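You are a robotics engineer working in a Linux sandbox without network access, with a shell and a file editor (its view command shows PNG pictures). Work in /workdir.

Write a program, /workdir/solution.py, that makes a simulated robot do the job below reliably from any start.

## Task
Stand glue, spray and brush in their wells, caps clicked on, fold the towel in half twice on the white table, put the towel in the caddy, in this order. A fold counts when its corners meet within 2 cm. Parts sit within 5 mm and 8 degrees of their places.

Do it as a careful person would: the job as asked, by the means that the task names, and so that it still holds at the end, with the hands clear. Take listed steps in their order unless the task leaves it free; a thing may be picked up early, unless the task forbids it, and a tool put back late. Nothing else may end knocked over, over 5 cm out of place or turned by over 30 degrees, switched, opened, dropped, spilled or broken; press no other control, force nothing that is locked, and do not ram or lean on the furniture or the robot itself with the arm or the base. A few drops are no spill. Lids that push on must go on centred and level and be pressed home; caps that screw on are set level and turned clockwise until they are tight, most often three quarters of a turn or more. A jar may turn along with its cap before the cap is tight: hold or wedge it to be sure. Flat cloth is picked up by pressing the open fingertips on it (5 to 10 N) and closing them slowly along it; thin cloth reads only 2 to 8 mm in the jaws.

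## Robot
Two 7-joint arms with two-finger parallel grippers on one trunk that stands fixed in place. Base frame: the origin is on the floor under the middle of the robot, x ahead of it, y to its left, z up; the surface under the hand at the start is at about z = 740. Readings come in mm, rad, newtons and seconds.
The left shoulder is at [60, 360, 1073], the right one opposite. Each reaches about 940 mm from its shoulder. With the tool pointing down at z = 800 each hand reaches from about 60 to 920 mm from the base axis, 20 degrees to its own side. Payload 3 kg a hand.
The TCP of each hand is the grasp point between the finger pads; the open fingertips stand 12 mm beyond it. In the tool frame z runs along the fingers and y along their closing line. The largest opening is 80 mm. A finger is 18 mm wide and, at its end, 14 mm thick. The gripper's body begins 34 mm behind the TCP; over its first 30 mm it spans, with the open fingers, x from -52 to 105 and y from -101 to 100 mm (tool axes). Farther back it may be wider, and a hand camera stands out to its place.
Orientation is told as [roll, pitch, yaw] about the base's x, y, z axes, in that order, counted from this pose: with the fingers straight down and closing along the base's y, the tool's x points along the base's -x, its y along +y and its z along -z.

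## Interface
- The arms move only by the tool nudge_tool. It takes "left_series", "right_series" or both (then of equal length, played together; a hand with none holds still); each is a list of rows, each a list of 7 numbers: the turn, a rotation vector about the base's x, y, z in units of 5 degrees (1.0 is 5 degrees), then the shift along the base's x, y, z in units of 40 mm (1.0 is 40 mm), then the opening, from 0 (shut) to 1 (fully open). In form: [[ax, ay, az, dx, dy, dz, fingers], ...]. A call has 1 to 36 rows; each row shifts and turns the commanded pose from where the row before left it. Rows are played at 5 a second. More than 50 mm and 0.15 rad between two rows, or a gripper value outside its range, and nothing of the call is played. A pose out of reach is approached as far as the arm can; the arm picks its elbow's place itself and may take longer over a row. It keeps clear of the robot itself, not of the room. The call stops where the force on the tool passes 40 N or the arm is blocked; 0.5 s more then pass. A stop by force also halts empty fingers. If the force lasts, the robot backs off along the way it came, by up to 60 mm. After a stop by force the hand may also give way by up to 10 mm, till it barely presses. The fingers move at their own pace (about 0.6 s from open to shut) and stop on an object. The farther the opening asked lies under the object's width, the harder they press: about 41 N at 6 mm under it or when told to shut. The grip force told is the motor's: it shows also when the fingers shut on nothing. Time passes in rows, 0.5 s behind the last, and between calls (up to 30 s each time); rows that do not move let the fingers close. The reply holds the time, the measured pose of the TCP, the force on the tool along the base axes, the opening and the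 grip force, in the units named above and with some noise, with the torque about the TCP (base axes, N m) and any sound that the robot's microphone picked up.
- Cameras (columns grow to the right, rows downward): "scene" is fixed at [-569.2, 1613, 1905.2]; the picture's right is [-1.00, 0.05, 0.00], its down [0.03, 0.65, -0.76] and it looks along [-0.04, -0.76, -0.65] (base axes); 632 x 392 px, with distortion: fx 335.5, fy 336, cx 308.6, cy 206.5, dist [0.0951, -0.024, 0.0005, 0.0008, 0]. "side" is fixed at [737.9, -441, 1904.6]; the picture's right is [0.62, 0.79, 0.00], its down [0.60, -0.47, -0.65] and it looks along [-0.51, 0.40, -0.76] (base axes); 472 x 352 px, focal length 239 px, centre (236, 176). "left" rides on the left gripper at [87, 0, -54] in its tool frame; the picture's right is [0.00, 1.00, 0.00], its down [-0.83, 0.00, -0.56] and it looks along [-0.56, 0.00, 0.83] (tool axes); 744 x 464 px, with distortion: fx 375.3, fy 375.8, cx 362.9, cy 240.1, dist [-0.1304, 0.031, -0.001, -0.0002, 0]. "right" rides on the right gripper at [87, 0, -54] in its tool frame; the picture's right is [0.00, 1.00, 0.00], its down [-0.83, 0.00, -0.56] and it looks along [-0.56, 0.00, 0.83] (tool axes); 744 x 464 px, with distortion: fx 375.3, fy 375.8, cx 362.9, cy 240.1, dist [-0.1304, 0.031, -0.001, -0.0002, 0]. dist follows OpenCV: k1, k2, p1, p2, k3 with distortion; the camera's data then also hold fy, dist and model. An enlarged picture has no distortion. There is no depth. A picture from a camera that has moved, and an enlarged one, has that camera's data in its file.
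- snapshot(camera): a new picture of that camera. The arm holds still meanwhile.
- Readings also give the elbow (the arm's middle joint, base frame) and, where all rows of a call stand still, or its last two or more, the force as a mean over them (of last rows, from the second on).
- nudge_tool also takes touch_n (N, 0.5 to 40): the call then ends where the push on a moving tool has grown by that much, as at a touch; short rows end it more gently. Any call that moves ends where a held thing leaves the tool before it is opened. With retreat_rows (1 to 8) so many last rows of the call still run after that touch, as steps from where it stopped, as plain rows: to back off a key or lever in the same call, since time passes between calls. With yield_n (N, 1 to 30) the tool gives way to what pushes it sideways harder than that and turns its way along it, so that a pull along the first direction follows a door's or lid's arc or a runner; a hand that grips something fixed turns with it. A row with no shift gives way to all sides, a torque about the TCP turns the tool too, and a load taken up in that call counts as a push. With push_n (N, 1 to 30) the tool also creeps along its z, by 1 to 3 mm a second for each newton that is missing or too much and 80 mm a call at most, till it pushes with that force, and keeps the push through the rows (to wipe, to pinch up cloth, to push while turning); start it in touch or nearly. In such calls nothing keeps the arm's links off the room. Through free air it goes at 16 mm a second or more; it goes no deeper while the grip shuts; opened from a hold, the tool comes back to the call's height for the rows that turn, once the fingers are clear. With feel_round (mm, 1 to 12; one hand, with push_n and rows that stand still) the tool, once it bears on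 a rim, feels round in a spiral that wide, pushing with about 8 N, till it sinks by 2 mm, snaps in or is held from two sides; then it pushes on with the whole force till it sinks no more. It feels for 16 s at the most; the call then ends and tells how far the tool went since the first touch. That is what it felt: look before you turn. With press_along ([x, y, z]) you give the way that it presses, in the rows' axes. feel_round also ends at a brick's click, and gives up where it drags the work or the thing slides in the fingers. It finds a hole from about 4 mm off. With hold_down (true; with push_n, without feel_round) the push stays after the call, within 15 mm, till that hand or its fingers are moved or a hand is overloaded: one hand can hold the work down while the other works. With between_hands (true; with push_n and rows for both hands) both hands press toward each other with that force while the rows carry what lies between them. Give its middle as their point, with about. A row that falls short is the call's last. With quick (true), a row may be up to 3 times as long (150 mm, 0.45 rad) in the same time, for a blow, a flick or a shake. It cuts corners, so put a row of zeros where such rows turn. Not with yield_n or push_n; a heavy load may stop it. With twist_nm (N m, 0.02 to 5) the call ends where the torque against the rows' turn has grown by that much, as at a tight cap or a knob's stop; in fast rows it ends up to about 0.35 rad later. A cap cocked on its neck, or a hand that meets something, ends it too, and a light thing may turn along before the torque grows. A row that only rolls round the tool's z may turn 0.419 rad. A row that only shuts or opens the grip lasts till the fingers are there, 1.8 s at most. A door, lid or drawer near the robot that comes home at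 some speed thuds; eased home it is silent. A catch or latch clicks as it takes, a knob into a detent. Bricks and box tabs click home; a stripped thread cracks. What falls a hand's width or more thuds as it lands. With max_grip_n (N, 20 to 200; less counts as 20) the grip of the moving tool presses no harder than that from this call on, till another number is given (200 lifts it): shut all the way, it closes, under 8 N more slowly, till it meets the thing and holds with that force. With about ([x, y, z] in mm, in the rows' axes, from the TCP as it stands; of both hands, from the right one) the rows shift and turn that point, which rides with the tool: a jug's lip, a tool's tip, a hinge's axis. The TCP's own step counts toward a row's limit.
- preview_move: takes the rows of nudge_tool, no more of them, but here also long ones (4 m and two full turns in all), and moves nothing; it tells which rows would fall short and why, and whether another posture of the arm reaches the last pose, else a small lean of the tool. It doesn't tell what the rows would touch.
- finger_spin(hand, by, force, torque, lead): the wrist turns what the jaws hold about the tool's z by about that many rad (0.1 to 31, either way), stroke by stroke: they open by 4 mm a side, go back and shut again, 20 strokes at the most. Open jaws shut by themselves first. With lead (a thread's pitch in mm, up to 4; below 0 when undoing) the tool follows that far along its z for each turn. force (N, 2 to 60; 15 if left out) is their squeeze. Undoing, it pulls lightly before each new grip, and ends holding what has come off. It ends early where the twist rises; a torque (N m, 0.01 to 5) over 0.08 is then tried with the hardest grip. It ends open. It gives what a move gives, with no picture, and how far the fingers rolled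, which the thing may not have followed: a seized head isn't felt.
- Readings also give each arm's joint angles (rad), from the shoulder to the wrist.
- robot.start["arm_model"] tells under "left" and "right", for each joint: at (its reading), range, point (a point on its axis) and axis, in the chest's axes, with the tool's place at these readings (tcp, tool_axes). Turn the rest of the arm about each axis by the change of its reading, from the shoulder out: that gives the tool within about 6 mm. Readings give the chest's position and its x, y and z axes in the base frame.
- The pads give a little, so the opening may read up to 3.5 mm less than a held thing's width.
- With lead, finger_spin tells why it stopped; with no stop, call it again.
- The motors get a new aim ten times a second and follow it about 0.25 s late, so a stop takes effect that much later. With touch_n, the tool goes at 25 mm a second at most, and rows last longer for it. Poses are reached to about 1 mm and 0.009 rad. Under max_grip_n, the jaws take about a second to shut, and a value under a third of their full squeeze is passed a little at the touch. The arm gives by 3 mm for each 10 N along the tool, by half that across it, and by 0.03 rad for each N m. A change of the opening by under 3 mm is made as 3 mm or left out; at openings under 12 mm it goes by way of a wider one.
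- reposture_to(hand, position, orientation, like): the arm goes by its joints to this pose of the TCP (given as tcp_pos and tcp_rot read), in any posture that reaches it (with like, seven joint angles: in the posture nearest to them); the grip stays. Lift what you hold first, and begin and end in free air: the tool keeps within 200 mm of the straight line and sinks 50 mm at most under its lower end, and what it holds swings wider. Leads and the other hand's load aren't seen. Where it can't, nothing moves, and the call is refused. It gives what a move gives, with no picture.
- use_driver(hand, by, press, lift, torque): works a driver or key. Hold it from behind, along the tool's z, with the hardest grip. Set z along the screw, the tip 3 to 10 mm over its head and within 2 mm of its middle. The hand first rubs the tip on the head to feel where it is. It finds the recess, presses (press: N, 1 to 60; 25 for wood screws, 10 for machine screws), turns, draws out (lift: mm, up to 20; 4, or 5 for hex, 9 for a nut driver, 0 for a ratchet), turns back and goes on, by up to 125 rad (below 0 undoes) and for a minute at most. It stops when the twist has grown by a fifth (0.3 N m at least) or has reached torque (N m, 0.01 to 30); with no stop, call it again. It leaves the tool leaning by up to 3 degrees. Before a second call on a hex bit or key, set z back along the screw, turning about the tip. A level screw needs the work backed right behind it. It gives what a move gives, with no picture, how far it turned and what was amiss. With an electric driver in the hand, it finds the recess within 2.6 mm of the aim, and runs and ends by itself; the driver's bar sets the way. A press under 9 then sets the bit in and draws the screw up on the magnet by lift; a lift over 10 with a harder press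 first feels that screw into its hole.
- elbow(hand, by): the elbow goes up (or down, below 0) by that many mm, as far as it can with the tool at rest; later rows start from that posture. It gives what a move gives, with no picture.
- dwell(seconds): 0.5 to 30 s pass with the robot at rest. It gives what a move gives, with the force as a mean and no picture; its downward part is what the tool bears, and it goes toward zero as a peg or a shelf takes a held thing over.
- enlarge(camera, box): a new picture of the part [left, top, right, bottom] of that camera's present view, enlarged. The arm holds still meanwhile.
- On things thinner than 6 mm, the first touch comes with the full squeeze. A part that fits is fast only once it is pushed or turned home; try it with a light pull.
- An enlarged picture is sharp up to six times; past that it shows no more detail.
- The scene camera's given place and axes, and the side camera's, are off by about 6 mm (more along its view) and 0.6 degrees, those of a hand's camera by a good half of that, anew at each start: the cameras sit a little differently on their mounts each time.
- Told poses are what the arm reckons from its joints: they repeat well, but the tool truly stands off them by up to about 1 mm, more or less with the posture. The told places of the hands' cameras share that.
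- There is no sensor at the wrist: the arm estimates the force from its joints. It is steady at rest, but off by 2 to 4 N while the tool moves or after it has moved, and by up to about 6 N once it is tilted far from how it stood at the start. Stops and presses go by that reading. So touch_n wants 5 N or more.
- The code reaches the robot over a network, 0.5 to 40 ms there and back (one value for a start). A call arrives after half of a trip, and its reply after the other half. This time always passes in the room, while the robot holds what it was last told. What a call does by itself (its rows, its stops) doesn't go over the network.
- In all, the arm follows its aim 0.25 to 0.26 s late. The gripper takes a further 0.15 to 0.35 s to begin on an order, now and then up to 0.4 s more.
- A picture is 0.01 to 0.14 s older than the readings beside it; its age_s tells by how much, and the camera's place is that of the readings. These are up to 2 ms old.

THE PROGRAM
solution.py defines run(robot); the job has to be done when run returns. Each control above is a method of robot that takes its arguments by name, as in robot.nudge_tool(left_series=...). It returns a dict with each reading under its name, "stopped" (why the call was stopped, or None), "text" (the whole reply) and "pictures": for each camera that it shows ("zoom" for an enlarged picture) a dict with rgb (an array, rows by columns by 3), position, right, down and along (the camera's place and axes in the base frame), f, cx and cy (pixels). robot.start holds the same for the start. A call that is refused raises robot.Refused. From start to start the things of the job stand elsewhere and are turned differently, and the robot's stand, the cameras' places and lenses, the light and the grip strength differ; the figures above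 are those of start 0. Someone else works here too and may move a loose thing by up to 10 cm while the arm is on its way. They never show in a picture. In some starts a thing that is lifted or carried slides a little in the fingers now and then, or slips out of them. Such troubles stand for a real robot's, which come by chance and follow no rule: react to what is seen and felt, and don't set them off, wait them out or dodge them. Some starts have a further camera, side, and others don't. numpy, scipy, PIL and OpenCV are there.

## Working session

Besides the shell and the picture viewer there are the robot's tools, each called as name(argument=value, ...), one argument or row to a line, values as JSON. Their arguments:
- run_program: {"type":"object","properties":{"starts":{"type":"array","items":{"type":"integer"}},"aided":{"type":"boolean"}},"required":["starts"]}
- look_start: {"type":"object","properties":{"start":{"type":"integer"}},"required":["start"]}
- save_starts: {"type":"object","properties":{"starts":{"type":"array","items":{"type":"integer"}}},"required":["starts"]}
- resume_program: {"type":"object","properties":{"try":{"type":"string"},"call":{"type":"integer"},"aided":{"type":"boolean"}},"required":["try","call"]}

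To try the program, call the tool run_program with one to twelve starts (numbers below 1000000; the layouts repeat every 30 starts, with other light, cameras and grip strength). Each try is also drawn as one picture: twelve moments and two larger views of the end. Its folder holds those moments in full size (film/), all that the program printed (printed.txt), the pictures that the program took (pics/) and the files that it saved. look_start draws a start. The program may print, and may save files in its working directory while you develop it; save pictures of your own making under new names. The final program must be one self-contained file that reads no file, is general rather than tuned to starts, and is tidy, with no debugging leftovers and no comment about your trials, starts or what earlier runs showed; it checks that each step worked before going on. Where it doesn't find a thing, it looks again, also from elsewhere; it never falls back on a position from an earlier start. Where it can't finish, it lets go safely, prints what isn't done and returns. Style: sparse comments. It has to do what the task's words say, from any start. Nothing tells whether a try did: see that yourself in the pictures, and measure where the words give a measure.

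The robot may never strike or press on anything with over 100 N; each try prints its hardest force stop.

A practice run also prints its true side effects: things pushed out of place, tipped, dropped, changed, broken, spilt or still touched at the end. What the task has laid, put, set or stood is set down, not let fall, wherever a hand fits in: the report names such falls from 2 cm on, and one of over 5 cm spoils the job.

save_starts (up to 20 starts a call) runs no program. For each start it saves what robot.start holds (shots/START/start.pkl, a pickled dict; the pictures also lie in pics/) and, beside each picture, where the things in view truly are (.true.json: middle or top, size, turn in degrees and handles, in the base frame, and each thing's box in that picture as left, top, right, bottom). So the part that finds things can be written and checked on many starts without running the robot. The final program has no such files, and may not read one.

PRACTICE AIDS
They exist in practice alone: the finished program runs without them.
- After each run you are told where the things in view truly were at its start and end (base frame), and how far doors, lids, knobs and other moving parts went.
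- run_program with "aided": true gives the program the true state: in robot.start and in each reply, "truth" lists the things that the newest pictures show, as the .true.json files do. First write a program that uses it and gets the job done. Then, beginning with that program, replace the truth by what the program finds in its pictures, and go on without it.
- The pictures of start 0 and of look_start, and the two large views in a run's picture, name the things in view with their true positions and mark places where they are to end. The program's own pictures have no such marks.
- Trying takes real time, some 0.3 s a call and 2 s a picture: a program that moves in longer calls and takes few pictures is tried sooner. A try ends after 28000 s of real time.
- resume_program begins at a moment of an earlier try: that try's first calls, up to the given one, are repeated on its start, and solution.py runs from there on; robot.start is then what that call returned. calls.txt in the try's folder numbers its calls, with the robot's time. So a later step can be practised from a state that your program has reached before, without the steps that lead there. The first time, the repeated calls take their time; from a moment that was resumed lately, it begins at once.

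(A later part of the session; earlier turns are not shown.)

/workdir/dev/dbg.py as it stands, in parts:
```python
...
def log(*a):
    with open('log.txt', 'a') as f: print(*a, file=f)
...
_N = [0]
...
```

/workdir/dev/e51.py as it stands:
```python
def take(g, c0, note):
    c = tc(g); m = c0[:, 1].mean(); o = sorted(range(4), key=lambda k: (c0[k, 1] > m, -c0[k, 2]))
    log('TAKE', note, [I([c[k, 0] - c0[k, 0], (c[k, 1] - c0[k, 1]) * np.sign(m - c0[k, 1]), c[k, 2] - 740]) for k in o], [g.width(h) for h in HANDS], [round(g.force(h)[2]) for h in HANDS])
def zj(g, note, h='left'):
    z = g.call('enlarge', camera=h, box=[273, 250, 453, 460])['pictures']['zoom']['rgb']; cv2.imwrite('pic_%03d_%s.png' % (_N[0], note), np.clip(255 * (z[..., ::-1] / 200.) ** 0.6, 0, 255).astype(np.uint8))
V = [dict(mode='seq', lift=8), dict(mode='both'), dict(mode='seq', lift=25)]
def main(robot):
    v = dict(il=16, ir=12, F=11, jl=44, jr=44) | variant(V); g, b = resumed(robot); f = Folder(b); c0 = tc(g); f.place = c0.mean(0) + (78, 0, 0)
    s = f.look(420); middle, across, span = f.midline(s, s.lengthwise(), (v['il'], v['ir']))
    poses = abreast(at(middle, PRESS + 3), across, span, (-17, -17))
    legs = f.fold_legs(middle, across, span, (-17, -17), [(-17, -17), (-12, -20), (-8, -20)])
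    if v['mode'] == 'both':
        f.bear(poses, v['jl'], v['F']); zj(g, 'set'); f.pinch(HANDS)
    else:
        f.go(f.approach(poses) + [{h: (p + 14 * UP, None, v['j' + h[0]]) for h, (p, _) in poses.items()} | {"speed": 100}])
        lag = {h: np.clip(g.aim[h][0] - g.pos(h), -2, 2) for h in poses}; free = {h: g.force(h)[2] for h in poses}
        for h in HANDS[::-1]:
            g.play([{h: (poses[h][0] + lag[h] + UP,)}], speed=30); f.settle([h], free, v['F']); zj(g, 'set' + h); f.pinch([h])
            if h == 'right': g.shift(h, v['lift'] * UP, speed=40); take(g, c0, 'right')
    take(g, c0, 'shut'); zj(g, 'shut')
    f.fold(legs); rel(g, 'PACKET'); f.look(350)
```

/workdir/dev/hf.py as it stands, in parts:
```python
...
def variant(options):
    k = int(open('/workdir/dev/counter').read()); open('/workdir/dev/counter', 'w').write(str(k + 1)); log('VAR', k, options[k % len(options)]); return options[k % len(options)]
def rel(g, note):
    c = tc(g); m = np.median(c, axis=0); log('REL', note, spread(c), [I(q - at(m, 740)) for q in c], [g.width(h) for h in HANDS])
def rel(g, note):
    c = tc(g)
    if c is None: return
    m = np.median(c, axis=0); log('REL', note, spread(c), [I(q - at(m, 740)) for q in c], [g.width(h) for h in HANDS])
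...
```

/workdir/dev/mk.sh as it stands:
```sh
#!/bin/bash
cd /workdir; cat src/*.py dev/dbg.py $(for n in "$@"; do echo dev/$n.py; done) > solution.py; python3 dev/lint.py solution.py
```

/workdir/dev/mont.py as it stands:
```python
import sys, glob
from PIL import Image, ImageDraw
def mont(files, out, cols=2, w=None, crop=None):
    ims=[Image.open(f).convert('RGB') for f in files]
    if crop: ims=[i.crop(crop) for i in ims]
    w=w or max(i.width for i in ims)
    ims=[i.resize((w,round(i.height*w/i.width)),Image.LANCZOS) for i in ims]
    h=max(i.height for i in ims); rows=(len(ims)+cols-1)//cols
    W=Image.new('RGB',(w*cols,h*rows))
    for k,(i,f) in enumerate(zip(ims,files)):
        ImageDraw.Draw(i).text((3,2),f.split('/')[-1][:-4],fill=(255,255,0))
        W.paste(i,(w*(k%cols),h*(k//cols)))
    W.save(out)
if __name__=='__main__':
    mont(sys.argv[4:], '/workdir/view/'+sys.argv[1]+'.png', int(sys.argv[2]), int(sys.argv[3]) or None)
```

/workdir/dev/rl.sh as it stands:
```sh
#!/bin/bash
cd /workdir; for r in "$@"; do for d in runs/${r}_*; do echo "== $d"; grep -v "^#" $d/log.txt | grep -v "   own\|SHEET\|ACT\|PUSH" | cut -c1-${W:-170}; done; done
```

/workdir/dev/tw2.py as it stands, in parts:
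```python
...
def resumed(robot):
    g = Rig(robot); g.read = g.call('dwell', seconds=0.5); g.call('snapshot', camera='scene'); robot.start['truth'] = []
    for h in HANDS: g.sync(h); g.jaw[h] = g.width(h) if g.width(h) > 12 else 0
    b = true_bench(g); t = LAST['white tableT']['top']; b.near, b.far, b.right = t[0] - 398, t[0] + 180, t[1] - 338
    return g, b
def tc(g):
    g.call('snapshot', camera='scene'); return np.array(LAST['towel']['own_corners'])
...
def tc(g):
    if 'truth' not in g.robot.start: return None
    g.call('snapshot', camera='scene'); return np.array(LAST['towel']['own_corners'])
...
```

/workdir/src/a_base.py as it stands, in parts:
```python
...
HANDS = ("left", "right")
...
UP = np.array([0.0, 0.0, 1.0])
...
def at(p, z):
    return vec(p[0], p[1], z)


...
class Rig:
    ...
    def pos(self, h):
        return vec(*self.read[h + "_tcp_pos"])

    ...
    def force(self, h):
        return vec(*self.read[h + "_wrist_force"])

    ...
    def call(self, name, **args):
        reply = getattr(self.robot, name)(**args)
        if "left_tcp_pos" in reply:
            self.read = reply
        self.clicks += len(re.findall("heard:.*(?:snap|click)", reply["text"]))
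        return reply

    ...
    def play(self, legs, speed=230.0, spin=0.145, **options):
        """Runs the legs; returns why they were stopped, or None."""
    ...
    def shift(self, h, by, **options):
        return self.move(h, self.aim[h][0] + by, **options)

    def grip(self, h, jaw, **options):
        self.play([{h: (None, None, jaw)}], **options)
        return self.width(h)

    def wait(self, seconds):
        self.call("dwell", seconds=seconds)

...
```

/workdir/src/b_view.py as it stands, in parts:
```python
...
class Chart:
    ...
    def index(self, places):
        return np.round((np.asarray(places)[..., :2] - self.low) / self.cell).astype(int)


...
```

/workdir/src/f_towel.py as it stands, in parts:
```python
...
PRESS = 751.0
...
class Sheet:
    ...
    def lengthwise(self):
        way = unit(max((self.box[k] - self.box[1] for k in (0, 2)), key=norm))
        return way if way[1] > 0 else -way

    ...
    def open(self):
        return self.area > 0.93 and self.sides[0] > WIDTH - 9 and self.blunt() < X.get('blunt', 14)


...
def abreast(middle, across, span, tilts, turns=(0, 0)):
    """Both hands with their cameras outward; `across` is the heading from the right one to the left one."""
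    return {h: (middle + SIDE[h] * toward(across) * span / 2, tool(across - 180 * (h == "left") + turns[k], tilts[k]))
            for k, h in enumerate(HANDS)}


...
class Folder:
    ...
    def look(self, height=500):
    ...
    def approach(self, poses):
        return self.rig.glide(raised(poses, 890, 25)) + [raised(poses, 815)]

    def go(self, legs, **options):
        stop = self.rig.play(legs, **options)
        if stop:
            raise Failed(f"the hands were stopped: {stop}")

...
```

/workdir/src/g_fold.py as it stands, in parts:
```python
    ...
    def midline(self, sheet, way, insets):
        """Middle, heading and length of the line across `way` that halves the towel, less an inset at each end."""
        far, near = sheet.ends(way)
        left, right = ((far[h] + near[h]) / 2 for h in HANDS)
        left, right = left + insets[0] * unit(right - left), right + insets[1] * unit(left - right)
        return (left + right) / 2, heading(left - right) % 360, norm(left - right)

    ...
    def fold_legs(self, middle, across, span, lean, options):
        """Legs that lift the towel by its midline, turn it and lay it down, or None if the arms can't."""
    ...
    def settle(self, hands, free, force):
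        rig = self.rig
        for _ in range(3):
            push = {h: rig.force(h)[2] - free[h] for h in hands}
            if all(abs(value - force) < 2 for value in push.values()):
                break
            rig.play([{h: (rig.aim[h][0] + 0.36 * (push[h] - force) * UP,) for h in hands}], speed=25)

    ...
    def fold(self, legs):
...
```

resume_program(
  try="093_start22",
  call=331,
  aided=true,
)

```text
start 22: the program ran to its end; ended at 482 s after 36 calls; force stops 0; side effects: none; picture: runs/095_start22/film.png
truly, at the start (base frame, mm): glue stick middle [559.0, 316.0, 786.0], turned 84.0 degrees; bed spray middle [546.0, 195.0, 792.0], turned 84.0 degrees; nozzle brush middle [669.0, 242.0, 752.0], turned 174.0 degrees; glue cap middle [606.0, 189.0, 757.0], turned 84.0 degrees; spray cap middle [618.0, 310.0, 760.0], turned 84.0 degrees; towel middle [452.0, -137.0, 764.0], its own corners [[407.0, -148.0, 746.0], [473.0, -219.0, 754.0], [385.0, -176.0, 741.0], [451.0, -22.0, 741.0]], 18% lying open; white table top [646.0, -183.0, 740.0], turned -90.0 degrees; caddy top [607.0, 249.0, 744.0], turned 84.0 degrees; winder leaflet middle [935.0, -293.0, 873.0], turned -90.0 degrees; caddy middle [577.0, 252.0, 756.0], turned 84.0 degrees; fan carrier middle [636.0, 639.0, 764.0], turned 0.0 degrees; box leaflet middle [935.0, 157.0, 873.0], turned -90.0 degrees
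truly, at the end (base frame, mm): glue stick middle [457.0, 195.0, 786.0], turned 83.0 degrees; bed spray middle [465.0, 264.0, 792.0], turned 84.0 degrees; nozzle brush middle [473.0, 333.0, 795.0], turned -20.0 degrees; glue cap middle [457.0, 195.0, 822.0], turned 85.0 degrees; spray cap middle [465.0, 264.0, 830.0], turned 84.0 degrees; towel middle [478.0, -31.0, 746.0], its own corners [[424.0, 62.0, 746.0], [371.0, -6.0, 743.0], [369.0, -6.0, 741.0], [428.0, 61.0, 743.0]], 29% lying open; white table top [646.0, -183.0, 740.0], turned -90.0 degrees; caddy top [607.0, 249.0, 744.0], turned 84.0 degrees; caddy middle [577.0, 252.0, 756.0], turned 84.0 degrees
```

resume_program(
  try="093_start22",
  call=331,
  aided=true,
)

```text
start 22: the program ran to its end; ended at 473 s after 29 calls; force stops 0; side effects: none; picture: runs/096_start22/film.png
truly, at the start (base frame, mm): glue stick middle [559.0, 316.0, 786.0], turned 84.0 degrees; bed spray middle [546.0, 195.0, 792.0], turned 84.0 degrees; nozzle brush middle [669.0, 242.0, 752.0], turned 174.0 degrees; glue cap middle [606.0, 189.0, 757.0], turned 84.0 degrees; spray cap middle [618.0, 310.0, 760.0], turned 84.0 degrees; towel middle [452.0, -137.0, 764.0], its own corners [[407.0, -148.0, 746.0], [473.0, -219.0, 754.0], [385.0, -176.0, 741.0], [451.0, -22.0, 741.0]], 18% lying open; white table top [646.0, -183.0, 740.0], turned -90.0 degrees; caddy top [607.0, 249.0, 744.0], turned 84.0 degrees; winder leaflet middle [935.0, -293.0, 873.0], turned -90.0 degrees; caddy middle [577.0, 252.0, 756.0], turned 84.0 degrees; fan carrier middle [636.0, 639.0, 764.0], turned 0.0 degrees; box leaflet middle [935.0, 157.0, 873.0], turned -90.0 degrees
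truly, at the end (base frame, mm): glue stick middle [457.0, 195.0, 786.0], turned 83.0 degrees; bed spray middle [465.0, 264.0, 792.0], turned 84.0 degrees; nozzle brush middle [473.0, 333.0, 795.0], turned -20.0 degrees; glue cap middle [457.0, 195.0, 822.0], turned 85.0 degrees; spray cap middle [465.0, 264.0, 830.0], turned 84.0 degrees; towel middle [474.0, -36.0, 746.0], its own corners [[411.0, 52.0, 746.0], [364.0, -28.0, 743.0], [363.0, -29.0, 741.0], [409.0, 49.0, 746.0]], 30% lying open; white table top [646.0, -183.0, 740.0], turned -90.0 degrees; caddy top [607.0, 249.0, 744.0], turned 84.0 degrees; caddy middle [577.0, 252.0, 756.0], turned 84.0 degrees
```

```bash
cd /workdir && bash dev/rl.sh 095 096; python3 dev/mont.py a 5 330 runs/095_start22/pic_*.png runs/096_start22/pic_*.png runs/09[56]_start22/top_02.jpg
```

```text
== runs/095_start22
VAR 0 {'mode': 'seq', 'lift': 8}
  lane -24.295522868870933 (-17, -17)
PINCH [3.8]
TAKE right [[15, 2, 8], [15, 3, 1], [18, 3, 3], [18, 3, 1]] [44.1, 3.4] [-2, 0]
PINCH [6.8]
TAKE shut [[1, 16, 8], [1, 17, 1], [1, 21, 3], [0, 22, 1]] [6.8, 3.4] [2, 0]
HANG [2.7, 3.4]
REL hang spread 30 / 38 [[-7, -25, 43], [9, 0, 20], [5, 0, 18], [-5, 2, 47]] [2.7, 3.4]
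LAID None
REL laid spread 91 / 91 [[26, 36, 6], [-26, -34, 3], [-28, -34, 1], [30, 34, 3]] [2.3, 3.8]
REL PACKET spread 89 / 89 [[26, 34, 6], [-26, -34, 3], [-28, -34, 1], [30, 34, 3]] [30.4, 29.6]
== runs/096_start22
VAR 1 {'mode': 'both'}
  lane -24.78743451032662 (-17, -17)
PINCH [2.3, 3.8]
TAKE shut [[2, 18, 8], [6, 10, 1], [2, 18, 2], [6, 12, 1]] [2.3, 3.8] [3, 7]
HANG [2.3, 3.4]
REL hang spread 47 / 60 [[-26, -8, 39], [20, 1, 1], [14, 1, 1], [-14, -1, 38]] [2.3, 3.4]
LAID None
REL laid spread 95 / 95 [[24, 42, 6], [-22, -39, 3], [-23, -40, 1], [22, 39, 6]] [2.3, 3.8]
REL PACKET spread 94 / 94 [[24, 42, 6], [-22, -38, 3], [-24, -40, 1], [22, 38, 6]] [30.4, 29.6]
```

View /workdir/view/a.png

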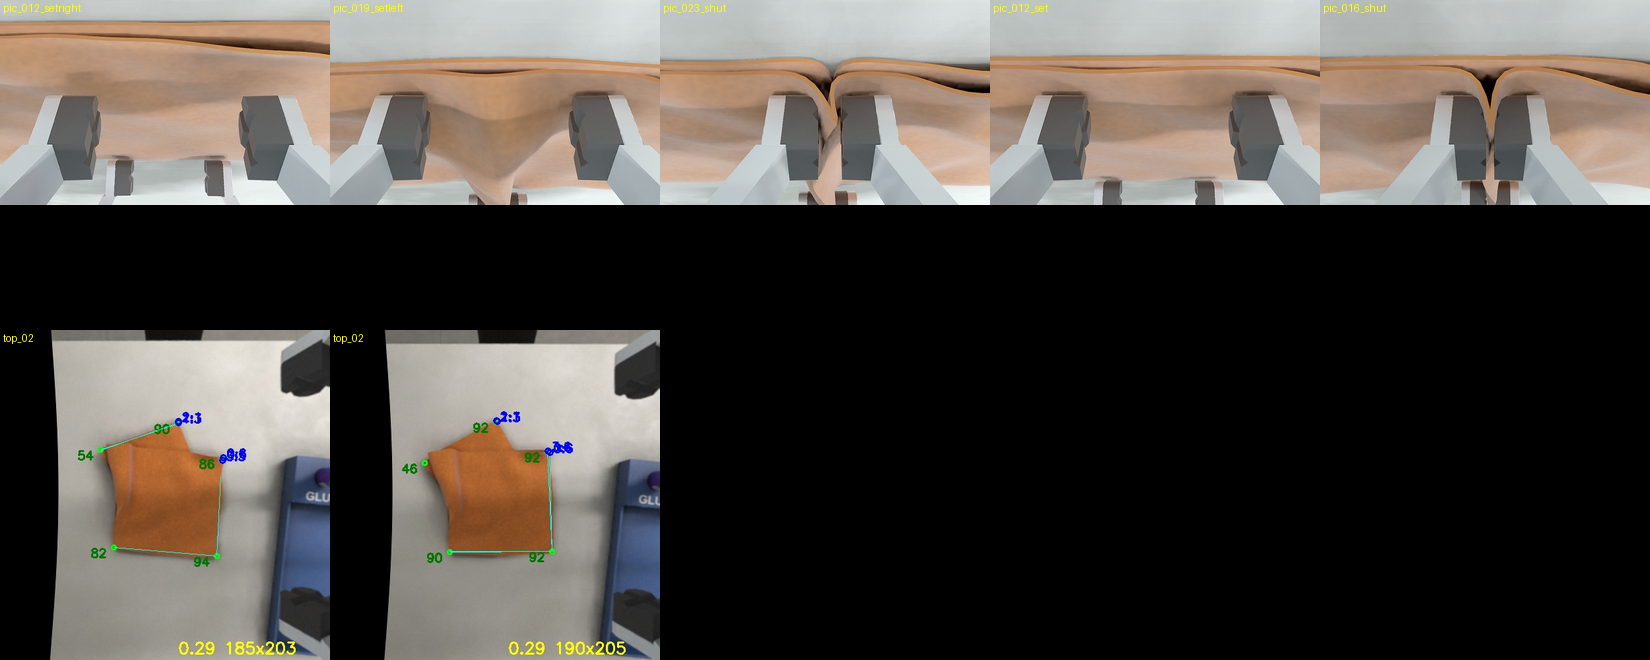

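```bash
cd /workdir && python3 - <<'EOF'
s=open('dev/e51.py').read()
s=s[:s.index('V = [')]+'''V = [dict(G=20), dict(jl=80, jr=80, il=22), dict(G=20, to=5)]
def main(robot):
    v = dict(il=16, ir=12, F=11, jl=44, jr=44, lift=8, G=40, to=0) | variant(V); g, b = resumed(robot); f = Folder(b); c0 = tc(g); f.place = c0.mean(0) + (78, 0, 0)
    s = f.look(420); middle, across, span = f.midline(s, s.lengthwise(), (v['il'], v['ir']))
    poses = abreast(at(middle, PRESS + 3), across, span, (-17, -17))
    legs = f.fold_legs(middle, across, span, (-17, -17), [(-17, -17), (-12, -20), (-8, -20)])
    f.go(f.approach(poses) + [{h: (p + 14 * UP, None, v['j' + h[0]]) for h, (p, _) in poses.items()} | {"speed": 100}])
    lag = {h: np.clip(g.aim[h][0] - g.pos(h), -2, 2) for h in poses}; free = {h: g.force(h)[2] for h in poses}
    for h in HANDS[::-1]:
        g.play([{h: (poses[h][0] + lag[h] + UP,)}], speed=30); f.settle([h], free, v['F'])
        g.play([{h: (None, None, v['to'] * (h == 'left'))}], max_grip_n=v['G'])
        if h == 'right': g.shift(h, v['lift'] * UP, speed=40)
        take(g, c0, h)
    zj(g, 'shut')
    for z in (762, 800, 860):
        g.play([abreast(at(middle, z), across, span, (-17, -17))], speed=80); take(g, c0, 'z%d g%d' % (z, g.read['left_grip_force'])); zj(g, 'z%d' % z)
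    f.fold(legs); rel(g, 'PACKET'); f.look(350)
'''
open('dev/e51.py','w').write(s)
EOF
echo 0 > dev/counter; bash dev/mk.sh tw2 hf e51
```

```text
NO ATTR held setter 913
```

resume_program(
  try="093_start22",
  call=331,
  aided=true,
)

```text
start 22: the program ran to its end; ended at 478 s after 40 calls; force stops 0; side effects: none; picture: runs/097_start22/film.png
truly, at the start (base frame, mm): glue stick middle [559.0, 316.0, 786.0], turned 84.0 degrees; bed spray middle [546.0, 195.0, 792.0], turned 84.0 degrees; nozzle brush middle [669.0, 242.0, 752.0], turned 174.0 degrees; glue cap middle [606.0, 189.0, 757.0], turned 84.0 degrees; spray cap middle [618.0, 310.0, 760.0], turned 84.0 degrees; towel middle [452.0, -137.0, 764.0], its own corners [[407.0, -148.0, 746.0], [473.0, -219.0, 754.0], [385.0, -176.0, 741.0], [451.0, -22.0, 741.0]], 18% lying open; white table top [646.0, -183.0, 740.0], turned -90.0 degrees; caddy top [607.0, 249.0, 744.0], turned 84.0 degrees; winder leaflet middle [935.0, -293.0, 873.0], turned -90.0 degrees; caddy middle [577.0, 252.0, 756.0], turned 84.0 degrees; fan carrier middle [636.0, 639.0, 764.0], turned 0.0 degrees; box leaflet middle [935.0, 157.0, 873.0], turned -90.0 degrees
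truly, at the end (base frame, mm): glue stick middle [457.0, 195.0, 786.0], turned 83.0 degrees; bed spray middle [465.0, 264.0, 792.0], turned 84.0 degrees; nozzle brush middle [473.0, 333.0, 795.0], turned -20.0 degrees; glue cap middle [457.0, 195.0, 822.0], turned 85.0 degrees; spray cap middle [465.0, 264.0, 830.0], turned 84.0 degrees; towel middle [487.0, -18.0, 745.0], its own corners [[418.0, 58.0, 751.0], [414.0, 56.0, 745.0], [409.0, 56.0, 743.0], [423.0, 57.0, 741.0]], 25% lying open; white table top [646.0, -183.0, 740.0], turned -90.0 degrees; caddy top [607.0, 249.0, 744.0], turned 84.0 degrees; caddy middle [577.0, 252.0, 756.0], turned 84.0 degrees
```

resume_program(
  try="093_start22",
  call=331,
  aided=true,
)

```text
start 22: the program ran to its end; ended at 482 s after 41 calls; force stops 0; side effects: none; picture: runs/098_start22/film.png
truly, at the start (base frame, mm): glue stick middle [559.0, 316.0, 786.0], turned 84.0 degrees; bed spray middle [546.0, 195.0, 792.0], turned 84.0 degrees; nozzle brush middle [669.0, 242.0, 752.0], turned 174.0 degrees; glue cap middle [606.0, 189.0, 757.0], turned 84.0 degrees; spray cap middle [618.0, 310.0, 760.0], turned 84.0 degrees; towel middle [452.0, -137.0, 764.0], its own corners [[407.0, -148.0, 746.0], [473.0, -219.0, 754.0], [385.0, -176.0, 741.0], [451.0, -22.0, 741.0]], 18% lying open; white table top [646.0, -183.0, 740.0], turned -90.0 degrees; caddy top [607.0, 249.0, 744.0], turned 84.0 degrees; winder leaflet middle [935.0, -293.0, 873.0], turned -90.0 degrees; caddy middle [577.0, 252.0, 756.0], turned 84.0 degrees; fan carrier middle [636.0, 639.0, 764.0], turned 0.0 degrees; box leaflet middle [935.0, 157.0, 873.0], turned -90.0 degrees
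truly, at the end (base frame, mm): glue stick middle [457.0, 195.0, 786.0], turned 83.0 degrees; bed spray middle [465.0, 264.0, 792.0], turned 84.0 degrees; nozzle brush middle [473.0, 333.0, 795.0], turned -20.0 degrees; glue cap middle [457.0, 195.0, 822.0], turned 85.0 degrees; spray cap middle [465.0, 264.0, 830.0], turned 84.0 degrees; towel middle [501.0, -18.0, 745.0], its own corners [[437.0, 56.0, 756.0], [430.0, 59.0, 741.0], [411.0, 43.0, 743.0], [429.0, 50.0, 741.0]], 25% lying open; white table top [646.0, -183.0, 740.0], turned -90.0 degrees; caddy top [607.0, 249.0, 744.0], turned 84.0 degrees; caddy middle [577.0, 252.0, 756.0], turned 84.0 degrees
```

resume_program(
  try="093_start22",
  call=331,
  aided=true,
)

```text
start 22: the program ran to its end; ended at 475 s after 40 calls; force stops 0; side effects: none; picture: runs/099_start22/film.png
truly, at the start (base frame, mm): glue stick middle [559.0, 316.0, 786.0], turned 84.0 degrees; bed spray middle [546.0, 195.0, 792.0], turned 84.0 degrees; nozzle brush middle [669.0, 242.0, 752.0], turned 174.0 degrees; glue cap middle [606.0, 189.0, 757.0], turned 84.0 degrees; spray cap middle [618.0, 310.0, 760.0], turned 84.0 degrees; towel middle [452.0, -137.0, 764.0], its own corners [[407.0, -148.0, 746.0], [473.0, -219.0, 754.0], [385.0, -176.0, 741.0], [451.0, -22.0, 741.0]], 18% lying open; white table top [646.0, -183.0, 740.0], turned -90.0 degrees; caddy top [607.0, 249.0, 744.0], turned 84.0 degrees; winder leaflet middle [935.0, -293.0, 873.0], turned -90.0 degrees; caddy middle [577.0, 252.0, 756.0], turned 84.0 degrees; fan carrier middle [636.0, 639.0, 764.0], turned 0.0 degrees; box leaflet middle [935.0, 157.0, 873.0], turned -90.0 degrees
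truly, at the end (base frame, mm): glue stick middle [457.0, 195.0, 786.0], turned 83.0 degrees; bed spray middle [465.0, 264.0, 792.0], turned 84.0 degrees; nozzle brush middle [473.0, 333.0, 795.0], turned -20.0 degrees; glue cap middle [457.0, 195.0, 822.0], turned 85.0 degrees; spray cap middle [465.0, 264.0, 830.0], turned 84.0 degrees; towel middle [474.0, -54.0, 750.0], its own corners [[379.0, -14.0, 746.0], [366.0, -34.0, 741.0], [458.0, -88.0, 741.0], [485.0, -77.0, 741.0]], 25% lying open; white table top [646.0, -183.0, 740.0], turned -90.0 degrees; caddy top [607.0, 249.0, 744.0], turned 84.0 degrees; caddy middle [577.0, 252.0, 756.0], turned 84.0 degrees
```

```bash
cd /workdir && bash dev/rl.sh 097 098 099 | grep -v "lane\|LAID\|laid"; python3 dev/mont.py a 5 300 $(for r in 097 098 099; do ls runs/${r}_start22/pic_*.png runs/${r}_start22/top_02.jpg; done)
```

```text
== runs/097_start22
VAR 0 {'G': 20}
TAKE right [[14, 2, 9], [13, 2, 1], [17, 4, 3], [17, 4, 1]] [44.1, 4.6] [-2, 0]
TAKE left [[-1, 16, 8], [-2, 17, 1], [-3, 25, 3], [-4, 26, 1]] [4.9, 4.6] [10, 0]
TAKE z762 g18 [[-2, 17, 9], [-1, 17, 1], [-2, 25, 3], [-4, 26, 1]] [3.4, 4.6] [0, -1]
TAKE z800 g18 [[-5, 34, 9], [-5, 34, 1], [-4, 41, 3], [-5, 42, 1]] [3.0, 4.6] [-1, -1]
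TAKE z860 g19 [[-6, 91, 5], [-6, 92, 1], [-2, 96, 3], [-4, 97, 1]] [3.0, 4.6] [-1, 0]
HANG [3.0, 4.6]
REL hang spread 28 / 28 [[-2, -20, 48], [0, 0, 38], [2, 0, 30], [0, 8, 47]] [3.0, 4.6]
REL PACKET spread 14 / 14 [[2, 2, 11], [-2, 0, 5], [-7, 0, 3], [7, 0, 1]] [29.6, 30.4]
== runs/098_start22
VAR 1 {'jl': 80, 'jr': 80, 'il': 22}
TAKE right [[28, 4, 8], [28, 4, 1], [32, 6, 3], [33, 6, 1]] [79.8, 7.2] [-2, -1]
TAKE left [[0, 32, 8], [0, 35, 1], [5, 36, 3], [5, 34, 1]] [4.9, 7.2] [8, 0]
TAKE z762 g7 [[-3, 37, 9], [-3, 39, 1], [8, 29, 3], [9, 28, 1]] [4.6, 7.2] [-1, -1]
TAKE z800 g6 [[-6, 54, 8], [-6, 56, 1], [12, 41, 3], [14, 38, 1]] [4.6, 7.2] [-1, -1]
TAKE z860 g6 [[-1, 133, 2], [-3, 138, 1], [11, 98, 3], [13, 96, 1]] [4.6, 7.2] [-1, -1]
HANG [4.6, 7.2]
REL hang spread 18 / 33 [[-4, -14, 60], [-2, 1, 53], [5, -1, 31], [2, 3, 52]] [4.6, 7.2]
REL PACKET spread 29 / 32 [[8, 3, 16], [0, 6, 1], [-18, -10, 3], [0, -3, 1]] [29.6, 29.6]
== runs/099_start22
VAR 2 {'G': 20, 'to': 5}
TAKE right [[14, 2, 8], [14, 3, 1], [16, 4, 3], [16, 3, 1]] [44.1, 4.6] [-2, -1]
TAKE left [[-2, 17, 8], [-3, 18, 1], [-3, 24, 3], [-4, 25, 1]] [6.5, 4.6] [9, -1]
TAKE z762 g5 [[-2, 17, 9], [-3, 18, 1], [-2, 23, 3], [-4, 24, 1]] [4.2, 4.6] [0, -1]
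TAKE z800 g0 [[-3, 32, 9], [-3, 32, 1], [2, 35, 3], [0, 36, 1]] [4.9, 4.6] [-1, -1]
TAKE z860 g0 [[-1, 87, 6], [-1, 89, 1], [5, 85, 3], [4, 86, 1]] [4.9, 4.6] [-1, -2]
HANG [4.9, 4.6]
REL hang spread 31 / 34 [[-4, -26, 43], [3, -2, 29], [1, 2, 24], [-1, 5, 41]] [4.9, 4.6]
REL PACKET spread 127 / 127 [[-40, 42, 6], [-52, 22, 1], [40, -32, 1], [66, -22, 1]] [30.0, 30.4]
```

View /workdir/view/a.png

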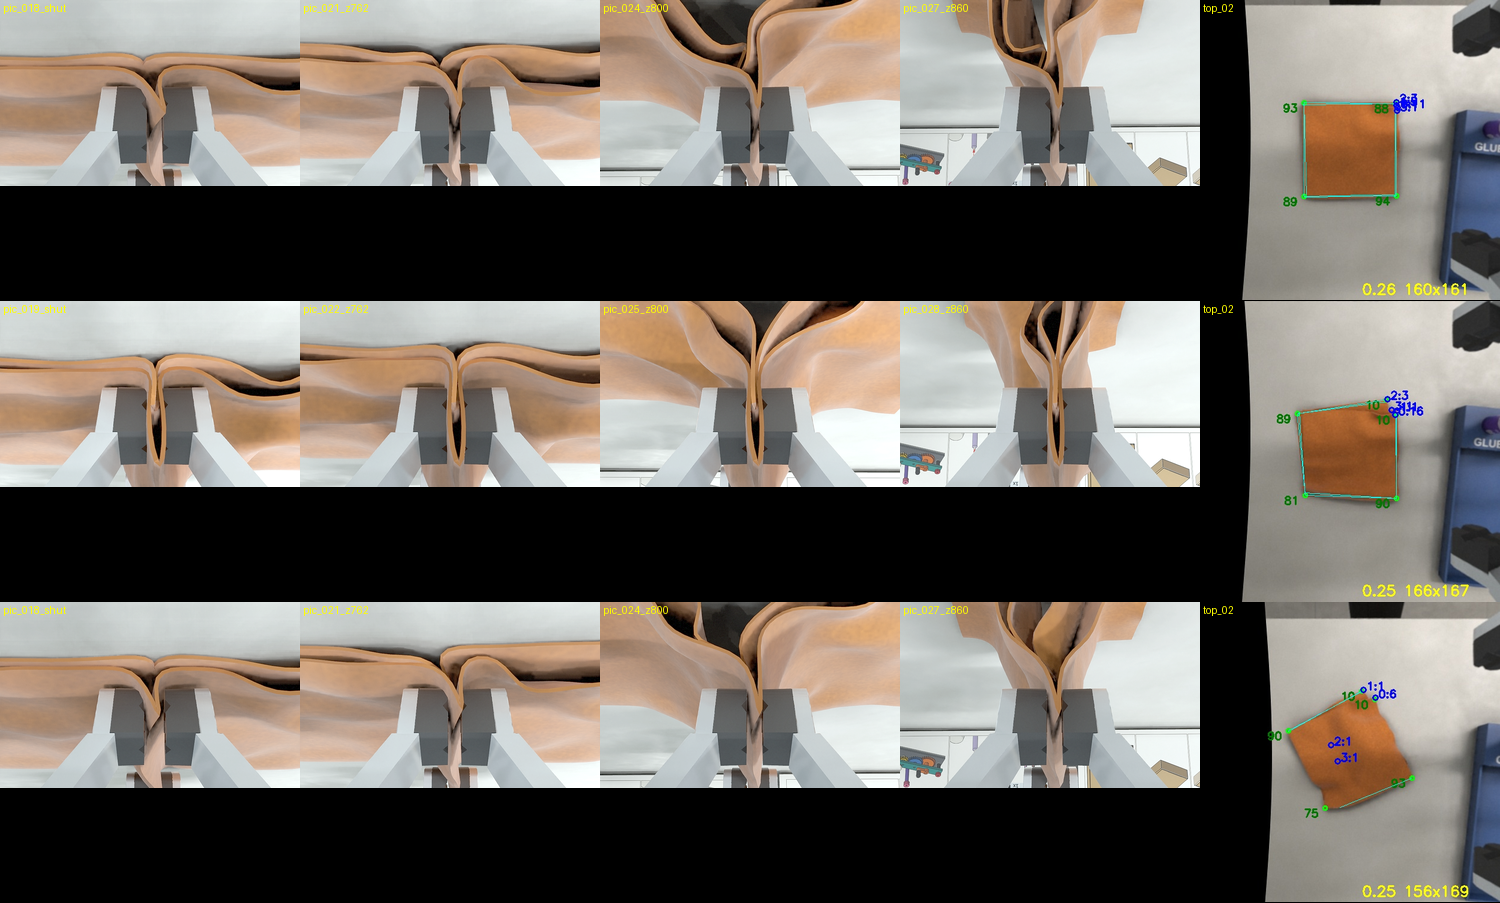

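```bash
cd /workdir && sed -i "s/^V = .*/V = [dict(G=20, jl=80, il=20, lift=14), dict(G=20, jl=62, il=20, lift=14)]/; s/for z in (762, 800, 860):/for z in (762, 860):/" dev/e51.py && echo 0 > dev/counter; bash dev/mk.sh tw2 hf e51
```

```text
NO ATTR held setter 913
```

resume_program(
  try="093_start22",
  call=331,
  aided=true,
)

```text
start 22: the program ran to its end; ended at 479 s after 38 calls; force stops 0; side effects: none; picture: runs/100_start22/film.png
truly, at the start (base frame, mm): glue stick middle [559.0, 316.0, 786.0], turned 84.0 degrees; bed spray middle [546.0, 195.0, 792.0], turned 84.0 degrees; nozzle brush middle [669.0, 242.0, 752.0], turned 174.0 degrees; glue cap middle [606.0, 189.0, 757.0], turned 84.0 degrees; spray cap middle [618.0, 310.0, 760.0], turned 84.0 degrees; towel middle [452.0, -137.0, 764.0], its own corners [[407.0, -148.0, 746.0], [473.0, -219.0, 754.0], [385.0, -176.0, 741.0], [451.0, -22.0, 741.0]], 18% lying open; white table top [646.0, -183.0, 740.0], turned -90.0 degrees; caddy top [607.0, 249.0, 744.0], turned 84.0 degrees; winder leaflet middle [935.0, -293.0, 873.0], turned -90.0 degrees; caddy middle [577.0, 252.0, 756.0], turned 84.0 degrees; fan carrier middle [636.0, 639.0, 764.0], turned 0.0 degrees; box leaflet middle [935.0, 157.0, 873.0], turned -90.0 degrees
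truly, at the end (base frame, mm): glue stick middle [457.0, 195.0, 786.0], turned 83.0 degrees; bed spray middle [465.0, 264.0, 792.0], turned 84.0 degrees; nozzle brush middle [473.0, 333.0, 795.0], turned -20.0 degrees; glue cap middle [457.0, 195.0, 822.0], turned 85.0 degrees; spray cap middle [465.0, 264.0, 830.0], turned 84.0 degrees; towel middle [500.0, -6.0, 744.0], its own corners [[448.0, 82.0, 754.0], [441.0, 83.0, 741.0], [428.0, 73.0, 743.0], [451.0, 76.0, 742.0]], 27% lying open; white table top [646.0, -183.0, 740.0], turned -90.0 degrees; caddy top [607.0, 249.0, 744.0], turned 84.0 degrees; caddy middle [577.0, 252.0, 756.0], turned 84.0 degrees
```

resume_program(
  try="093_start22",
  call=331,
  aided=true,
)

```text
start 22: the program ran to its end; ended at 477 s after 39 calls; force stops 0; side effects: none; picture: runs/101_start22/film.png
truly, at the start (base frame, mm): glue stick middle [559.0, 316.0, 786.0], turned 84.0 degrees; bed spray middle [546.0, 195.0, 792.0], turned 84.0 degrees; nozzle brush middle [669.0, 242.0, 752.0], turned 174.0 degrees; glue cap middle [606.0, 189.0, 757.0], turned 84.0 degrees; spray cap middle [618.0, 310.0, 760.0], turned 84.0 degrees; towel middle [452.0, -137.0, 764.0], its own corners [[407.0, -148.0, 746.0], [473.0, -219.0, 754.0], [385.0, -176.0, 741.0], [451.0, -22.0, 741.0]], 18% lying open; white table top [646.0, -183.0, 740.0], turned -90.0 degrees; caddy top [607.0, 249.0, 744.0], turned 84.0 degrees; winder leaflet middle [935.0, -293.0, 873.0], turned -90.0 degrees; caddy middle [577.0, 252.0, 756.0], turned 84.0 degrees; fan carrier middle [636.0, 639.0, 764.0], turned 0.0 degrees; box leaflet middle [935.0, 157.0, 873.0], turned -90.0 degrees
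truly, at the end (base frame, mm): glue stick middle [457.0, 195.0, 786.0], turned 83.0 degrees; bed spray middle [465.0, 264.0, 792.0], turned 84.0 degrees; nozzle brush middle [473.0, 333.0, 795.0], turned -20.0 degrees; glue cap middle [457.0, 195.0, 822.0], turned 85.0 degrees; spray cap middle [465.0, 264.0, 830.0], turned 84.0 degrees; towel middle [479.0, -25.0, 746.0], its own corners [[420.0, 70.0, 744.0], [365.0, -6.0, 743.0], [364.0, -7.0, 741.0], [438.0, 64.0, 741.0]], 30% lying open; white table top [646.0, -183.0, 740.0], turned -90.0 degrees; caddy top [607.0, 249.0, 744.0], turned 84.0 degrees; caddy middle [577.0, 252.0, 756.0], turned 84.0 degrees
```

```bash
cd /workdir && bash dev/rl.sh 100 101 | grep -v "lane\|LAID\|laid"; python3 dev/mont.py a 4 300 $(for r in 100 101; do ls runs/${r}_start22/pic_*.png runs/${r}_start22/top_02.jpg; done)
```

```text
== runs/100_start22
VAR 0 {'G': 20, 'jl': 80, 'il': 20, 'lift': 14}
TAKE right [[16, 3, 9], [15, 3, 1], [18, 4, 3], [18, 4, 1]] [79.8, 4.6] [0, 0]
TAKE left [[-6, 31, 9], [-7, 32, 1], [-8, 39, 3], [-9, 38, 1]] [14.1, 4.6] [9, 1]
TAKE z762 g17 [[-9, 33, 10], [-10, 34, 1], [-6, 31, 3], [-7, 30, 1]] [9.1, 4.6] [0, 1]
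TAKE z860 g17 [[-17, 115, 3], [-18, 116, 1], [-7, 101, 3], [-8, 99, 1]] [8.4, 4.6] [-3, 0]
HANG [8.4, 4.6]
REL hang spread 33 / 38 [[-4, -24, 60], [-3, -4, 51], [3, 4, 36], [8, 6, 58]] [8.4, 4.6]
REL PACKET spread 23 / 25 [[4, 3, 14], [-4, 4, 1], [-16, -6, 3], [6, -3, 2]] [30.0, 30.4]
== runs/101_start22
VAR 1 {'G': 20, 'jl': 62, 'il': 20, 'lift': 14}
TAKE right [[15, 2, 9], [14, 2, 1], [17, 4, 3], [17, 4, 1]] [61.9, 4.2] [-2, 0]
TAKE left [[-2, 20, 8], [-2, 20, 1], [-3, 32, 3], [-4, 30, 1]] [12.5, 4.2] [10, 0]
TAKE z762 g17 [[-1, 17, 8], [-1, 17, 1], [-3, 27, 3], [-2, 26, 1]] [12.5, 4.2] [-1, 0]
TAKE z860 g17 [[4, 86, 8], [4, 86, 1], [-4, 103, 1], [-4, 102, 1]] [12.5, 4.2] [-2, 1]
HANG [12.5, 4.2]
REL hang spread 49 / 69 [[-18, -14, 37], [25, 6, 3], [18, 5, 1], [-23, -5, 52]] [12.5, 4.2]
REL PACKET spread 103 / 103 [[28, 41, 4], [-28, -35, 3], [-28, -36, 1], [46, 35, 1]] [30.0, 30.4]
```

View /workdir/view/a.png

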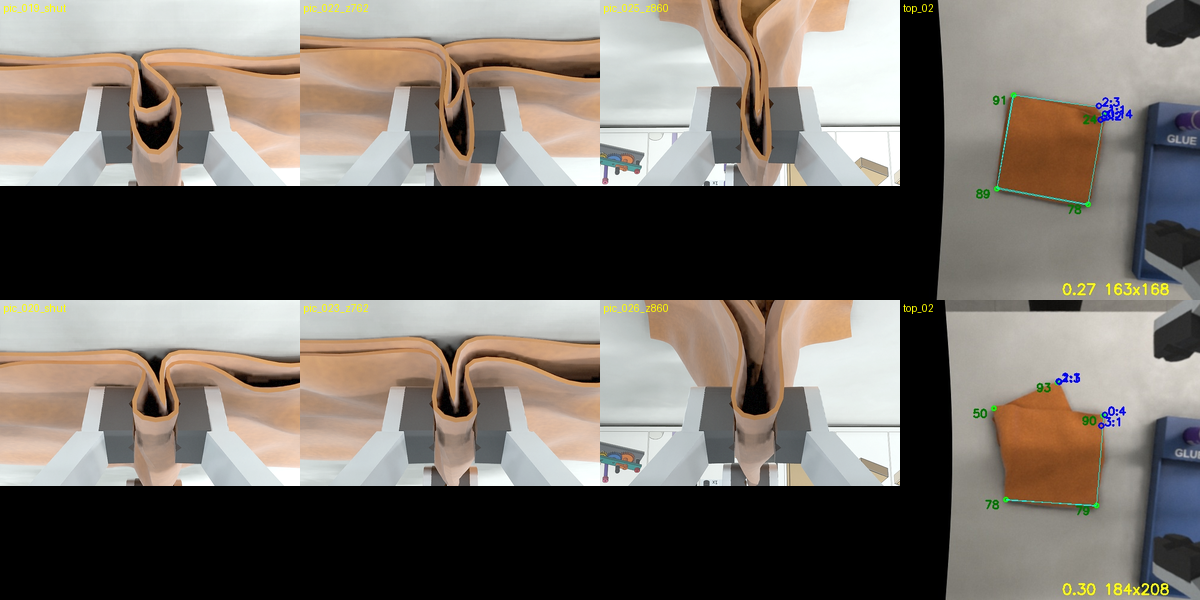

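```bash
cd /workdir && python3 - <<'EOF'
s=open('dev/e51.py').read()
s=s[:s.index('def zj')]+'''def zj(g, note, h='left'):
    z = g.call('enlarge', camera=h, box=[303, 290, 423, 440])['pictures']['zoom']['rgb']; cv2.imwrite('pic_%03d_%s.png' % (_N[0], note), np.clip(255 * (z[..., ::-1] / 200.) ** 0.6, 0, 255).astype(np.uint8))
def trial(f, v, name):
    g = f.rig; c0 = tc(g); f.place = c0.mean(0) + (78, 0, 0); log('TRIAL', name)
    s = f.look(420); middle, across, span = f.midline(s, s.lengthwise(), (v['il'], v['ir']))
    poses = abreast(at(middle, PRESS + 3), across, span, v['t'])
    f.go(f.approach(poses) + [{h: (p + 14 * UP, None, v['j' + h[0]]) for h, (p, _) in poses.items()} | {"speed": 100}])
    lag = {h: np.clip(g.aim[h][0] - g.pos(h), -2, 2) for h in poses}; free = {h: g.force(h)[2] for h in poses}; down = {}
    for h in HANDS[::-1]:
        g.play([{h: (poses[h][0] + lag[h] + UP,)}], speed=30); f.settle([h], free, v['F'] if h == 'left' else 11); down[h] = (g.aim[h][0],)
        g.play([{h: (None, None, v['to'] * (h == 'left'))}], max_grip_n=v['G'])
        if h == 'right': g.shift(h, v['lift'] * UP, speed=40)
    if v.get('re'):
        g.grip('left', v['re']); f.settle(['left'], free, 15); g.grip('left', 0)
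    take(g, c0, 'shut')
    g.play([abreast(at(middle, 778), across, span, v['t'])], speed=80); g.wait(1); take(g, c0, 'up g%d' % g.read['left_grip_force']); zj(g, name)
    g.play([down], speed=40); g.play([{h: (None, None, 70) for h in HANDS}]); g.play([{h: (at(g.aim[h][0], 800),) for h in HANDS}])
def main(robot):
    g, b = resumed(robot); f = Folder(b); base = dict(il=16, ir=12, F=11, jl=44, jr=44, lift=8, G=20, to=0, t=(-17, -17))
    for v in (dict(t=(-4, -22)), {}, dict(il=28, t=(-20, -20)), dict(jl=50), dict(F=20), dict(re=16), dict(il=9), {}):
        trial(f, base | v, ''.join('%s%s' % kv for kv in v.items()).replace(' ', '') or 'base')
'''
open('dev/e52.py','w').write(s)
EOF
bash dev/mk.sh tw2 hf e52
```

```text
NO ATTR held setter 913
```

resume_program(
  try="093_start22",
  call=331,
  aided=true,
)

```text
start 22: the program ran to its end; ended at 688 s after 183 calls; force stops 0; side effects: none; picture: runs/102_start22/film.png
truly, at the start (base frame, mm): glue stick middle [559.0, 316.0, 786.0], turned 84.0 degrees; bed spray middle [546.0, 195.0, 792.0], turned 84.0 degrees; nozzle brush middle [669.0, 242.0, 752.0], turned 174.0 degrees; glue cap middle [606.0, 189.0, 757.0], turned 84.0 degrees; spray cap middle [618.0, 310.0, 760.0], turned 84.0 degrees; towel middle [452.0, -137.0, 764.0], its own corners [[407.0, -148.0, 746.0], [473.0, -219.0, 754.0], [385.0, -176.0, 741.0], [451.0, -22.0, 741.0]], 18% lying open; white table top [646.0, -183.0, 740.0], turned -90.0 degrees; caddy top [607.0, 249.0, 744.0], turned 84.0 degrees; winder leaflet middle [935.0, -293.0, 873.0], turned -90.0 degrees; caddy middle [577.0, 252.0, 756.0], turned 84.0 degrees; fan carrier middle [636.0, 639.0, 764.0], turned 0.0 degrees; box leaflet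 middle [935.0, 157.0, 873.0], turned -90.0 degrees
truly, at the end (base frame, mm): glue stick middle [457.0, 195.0, 786.0], turned 83.0 degrees; bed spray middle [465.0, 264.0, 792.0], turned 84.0 degrees; nozzle brush middle [473.0, 333.0, 795.0], turned -20.0 degrees; glue cap middle [457.0, 195.0, 822.0], turned 85.0 degrees; spray cap middle [465.0, 264.0, 830.0], turned 84.0 degrees; towel middle [497.0, -89.0, 743.0], its own corners [[444.0, -236.0, 748.0], [468.0, -263.0, 741.0], [386.0, 40.0, 741.0], [392.0, 28.0, 743.0]], 51% lying open; white table top [646.0, -183.0, 740.0], turned -90.0 degrees; caddy top [607.0, 249.0, 744.0], turned 84.0 degrees; caddy middle [577.0, 252.0, 756.0], turned 84.0 degrees; winder leaflet middle [935.0, -293.0, 873.0], turned -90.0 degrees; box leaflet middle [935.0, 157.0, 873.0], turned -90.0 degrees
```

```bash
cd /workdir && bash dev/rl.sh 102; python3 dev/mont.py a 4 330 runs/102_start22/pic_*.png
```

```text
== runs/102_start22
TRIAL t(-4,-22)
TAKE shut [[-2, 18, 7], [-2, 19, 1], [1, 21, 3], [0, 21, 1]] [3.0, 4.6] [9, 1]
TAKE up g18 [[0, 20, 8], [0, 19, 1], [-4, 40, 2], [-2, 26, 1]] [2.7, 4.6] [-1, 1]
TRIAL base
TAKE shut [[0, 14, 7], [1, 13, 1], [2, 12, 3], [2, 16, 1]] [11.0, 4.6] [8, 0]
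TAKE up g19 [[-2, 24, 7], [0, 20, 1], [3, 11, 3], [3, 14, 1]] [3.8, 4.6] [-2, 0]
TRIAL il28t(-20,-20)
TAKE shut [[-1, 19, 6], [0, 19, 1], [0, 16, 3], [0, 20, 1]] [3.8, 4.2] [10, 0]
TAKE up g19 [[3, 19, 8], [4, 18, 1], [2, 14, 3], [3, 18, 1]] [3.8, 4.2] [1, 0]
TRIAL jl50
TAKE shut [[-9, 23, 7], [-5, 21, 1], [-5, 30, 3], [-4, 29, 1]] [4.2, 4.2] [9, 0]
TAKE up g20 [[-11, 27, 8], [-7, 24, 1], [-2, 28, 3], [0, 27, 1]] [4.2, 4.2] [-1, -1]
NOTE desync right [-2.  2. -8.]
TRIAL F20
TAKE shut [[-9, 23, 7], [-5, 19, 1], [-2, 19, 3], [-5, 24, 1]] [4.6, 4.2] [17, 1]
TAKE up g18 [[-19, 33, 8], [-9, 20, 1], [-2, 17, 3], [-4, 22, 1]] [4.6, 4.2] [-2, -1]
TRIAL re16
TAKE shut [[3, 11, 9], [-2, 15, 1], [1, 19, 3], [-1, 21, 1]] [10.3, 4.6] [14, 0]
TAKE up g17 [[1, 12, 9], [-4, 16, 1], [-4, 30, 3], [-5, 32, 1]] [3.8, 4.6] [-2, -2]
TRIAL il9
TAKE shut [[-5, 16, 8], [3, 12, 1], [11, -4, 3], [11, -2, 1]] [3.4, 10.6] [14, 0]
TAKE up g21 [[-4, 16, 9], [3, 11, 1], [10, -1, 3], [9, 2, 1]] [3.4, 10.6] [0, -1]
TRIAL base
TAKE shut [[-4, 17, 9], [-1, 14, 1], [0, 13, 3], [-2, 16, 1]] [3.8, 11.0] [10, -1]
TAKE up g20 [[-6, 20, 10], [-1, 14, 1], [-1, 14, 3], [-2, 17, 1]] [3.8, 11.0] [1, -1]
```

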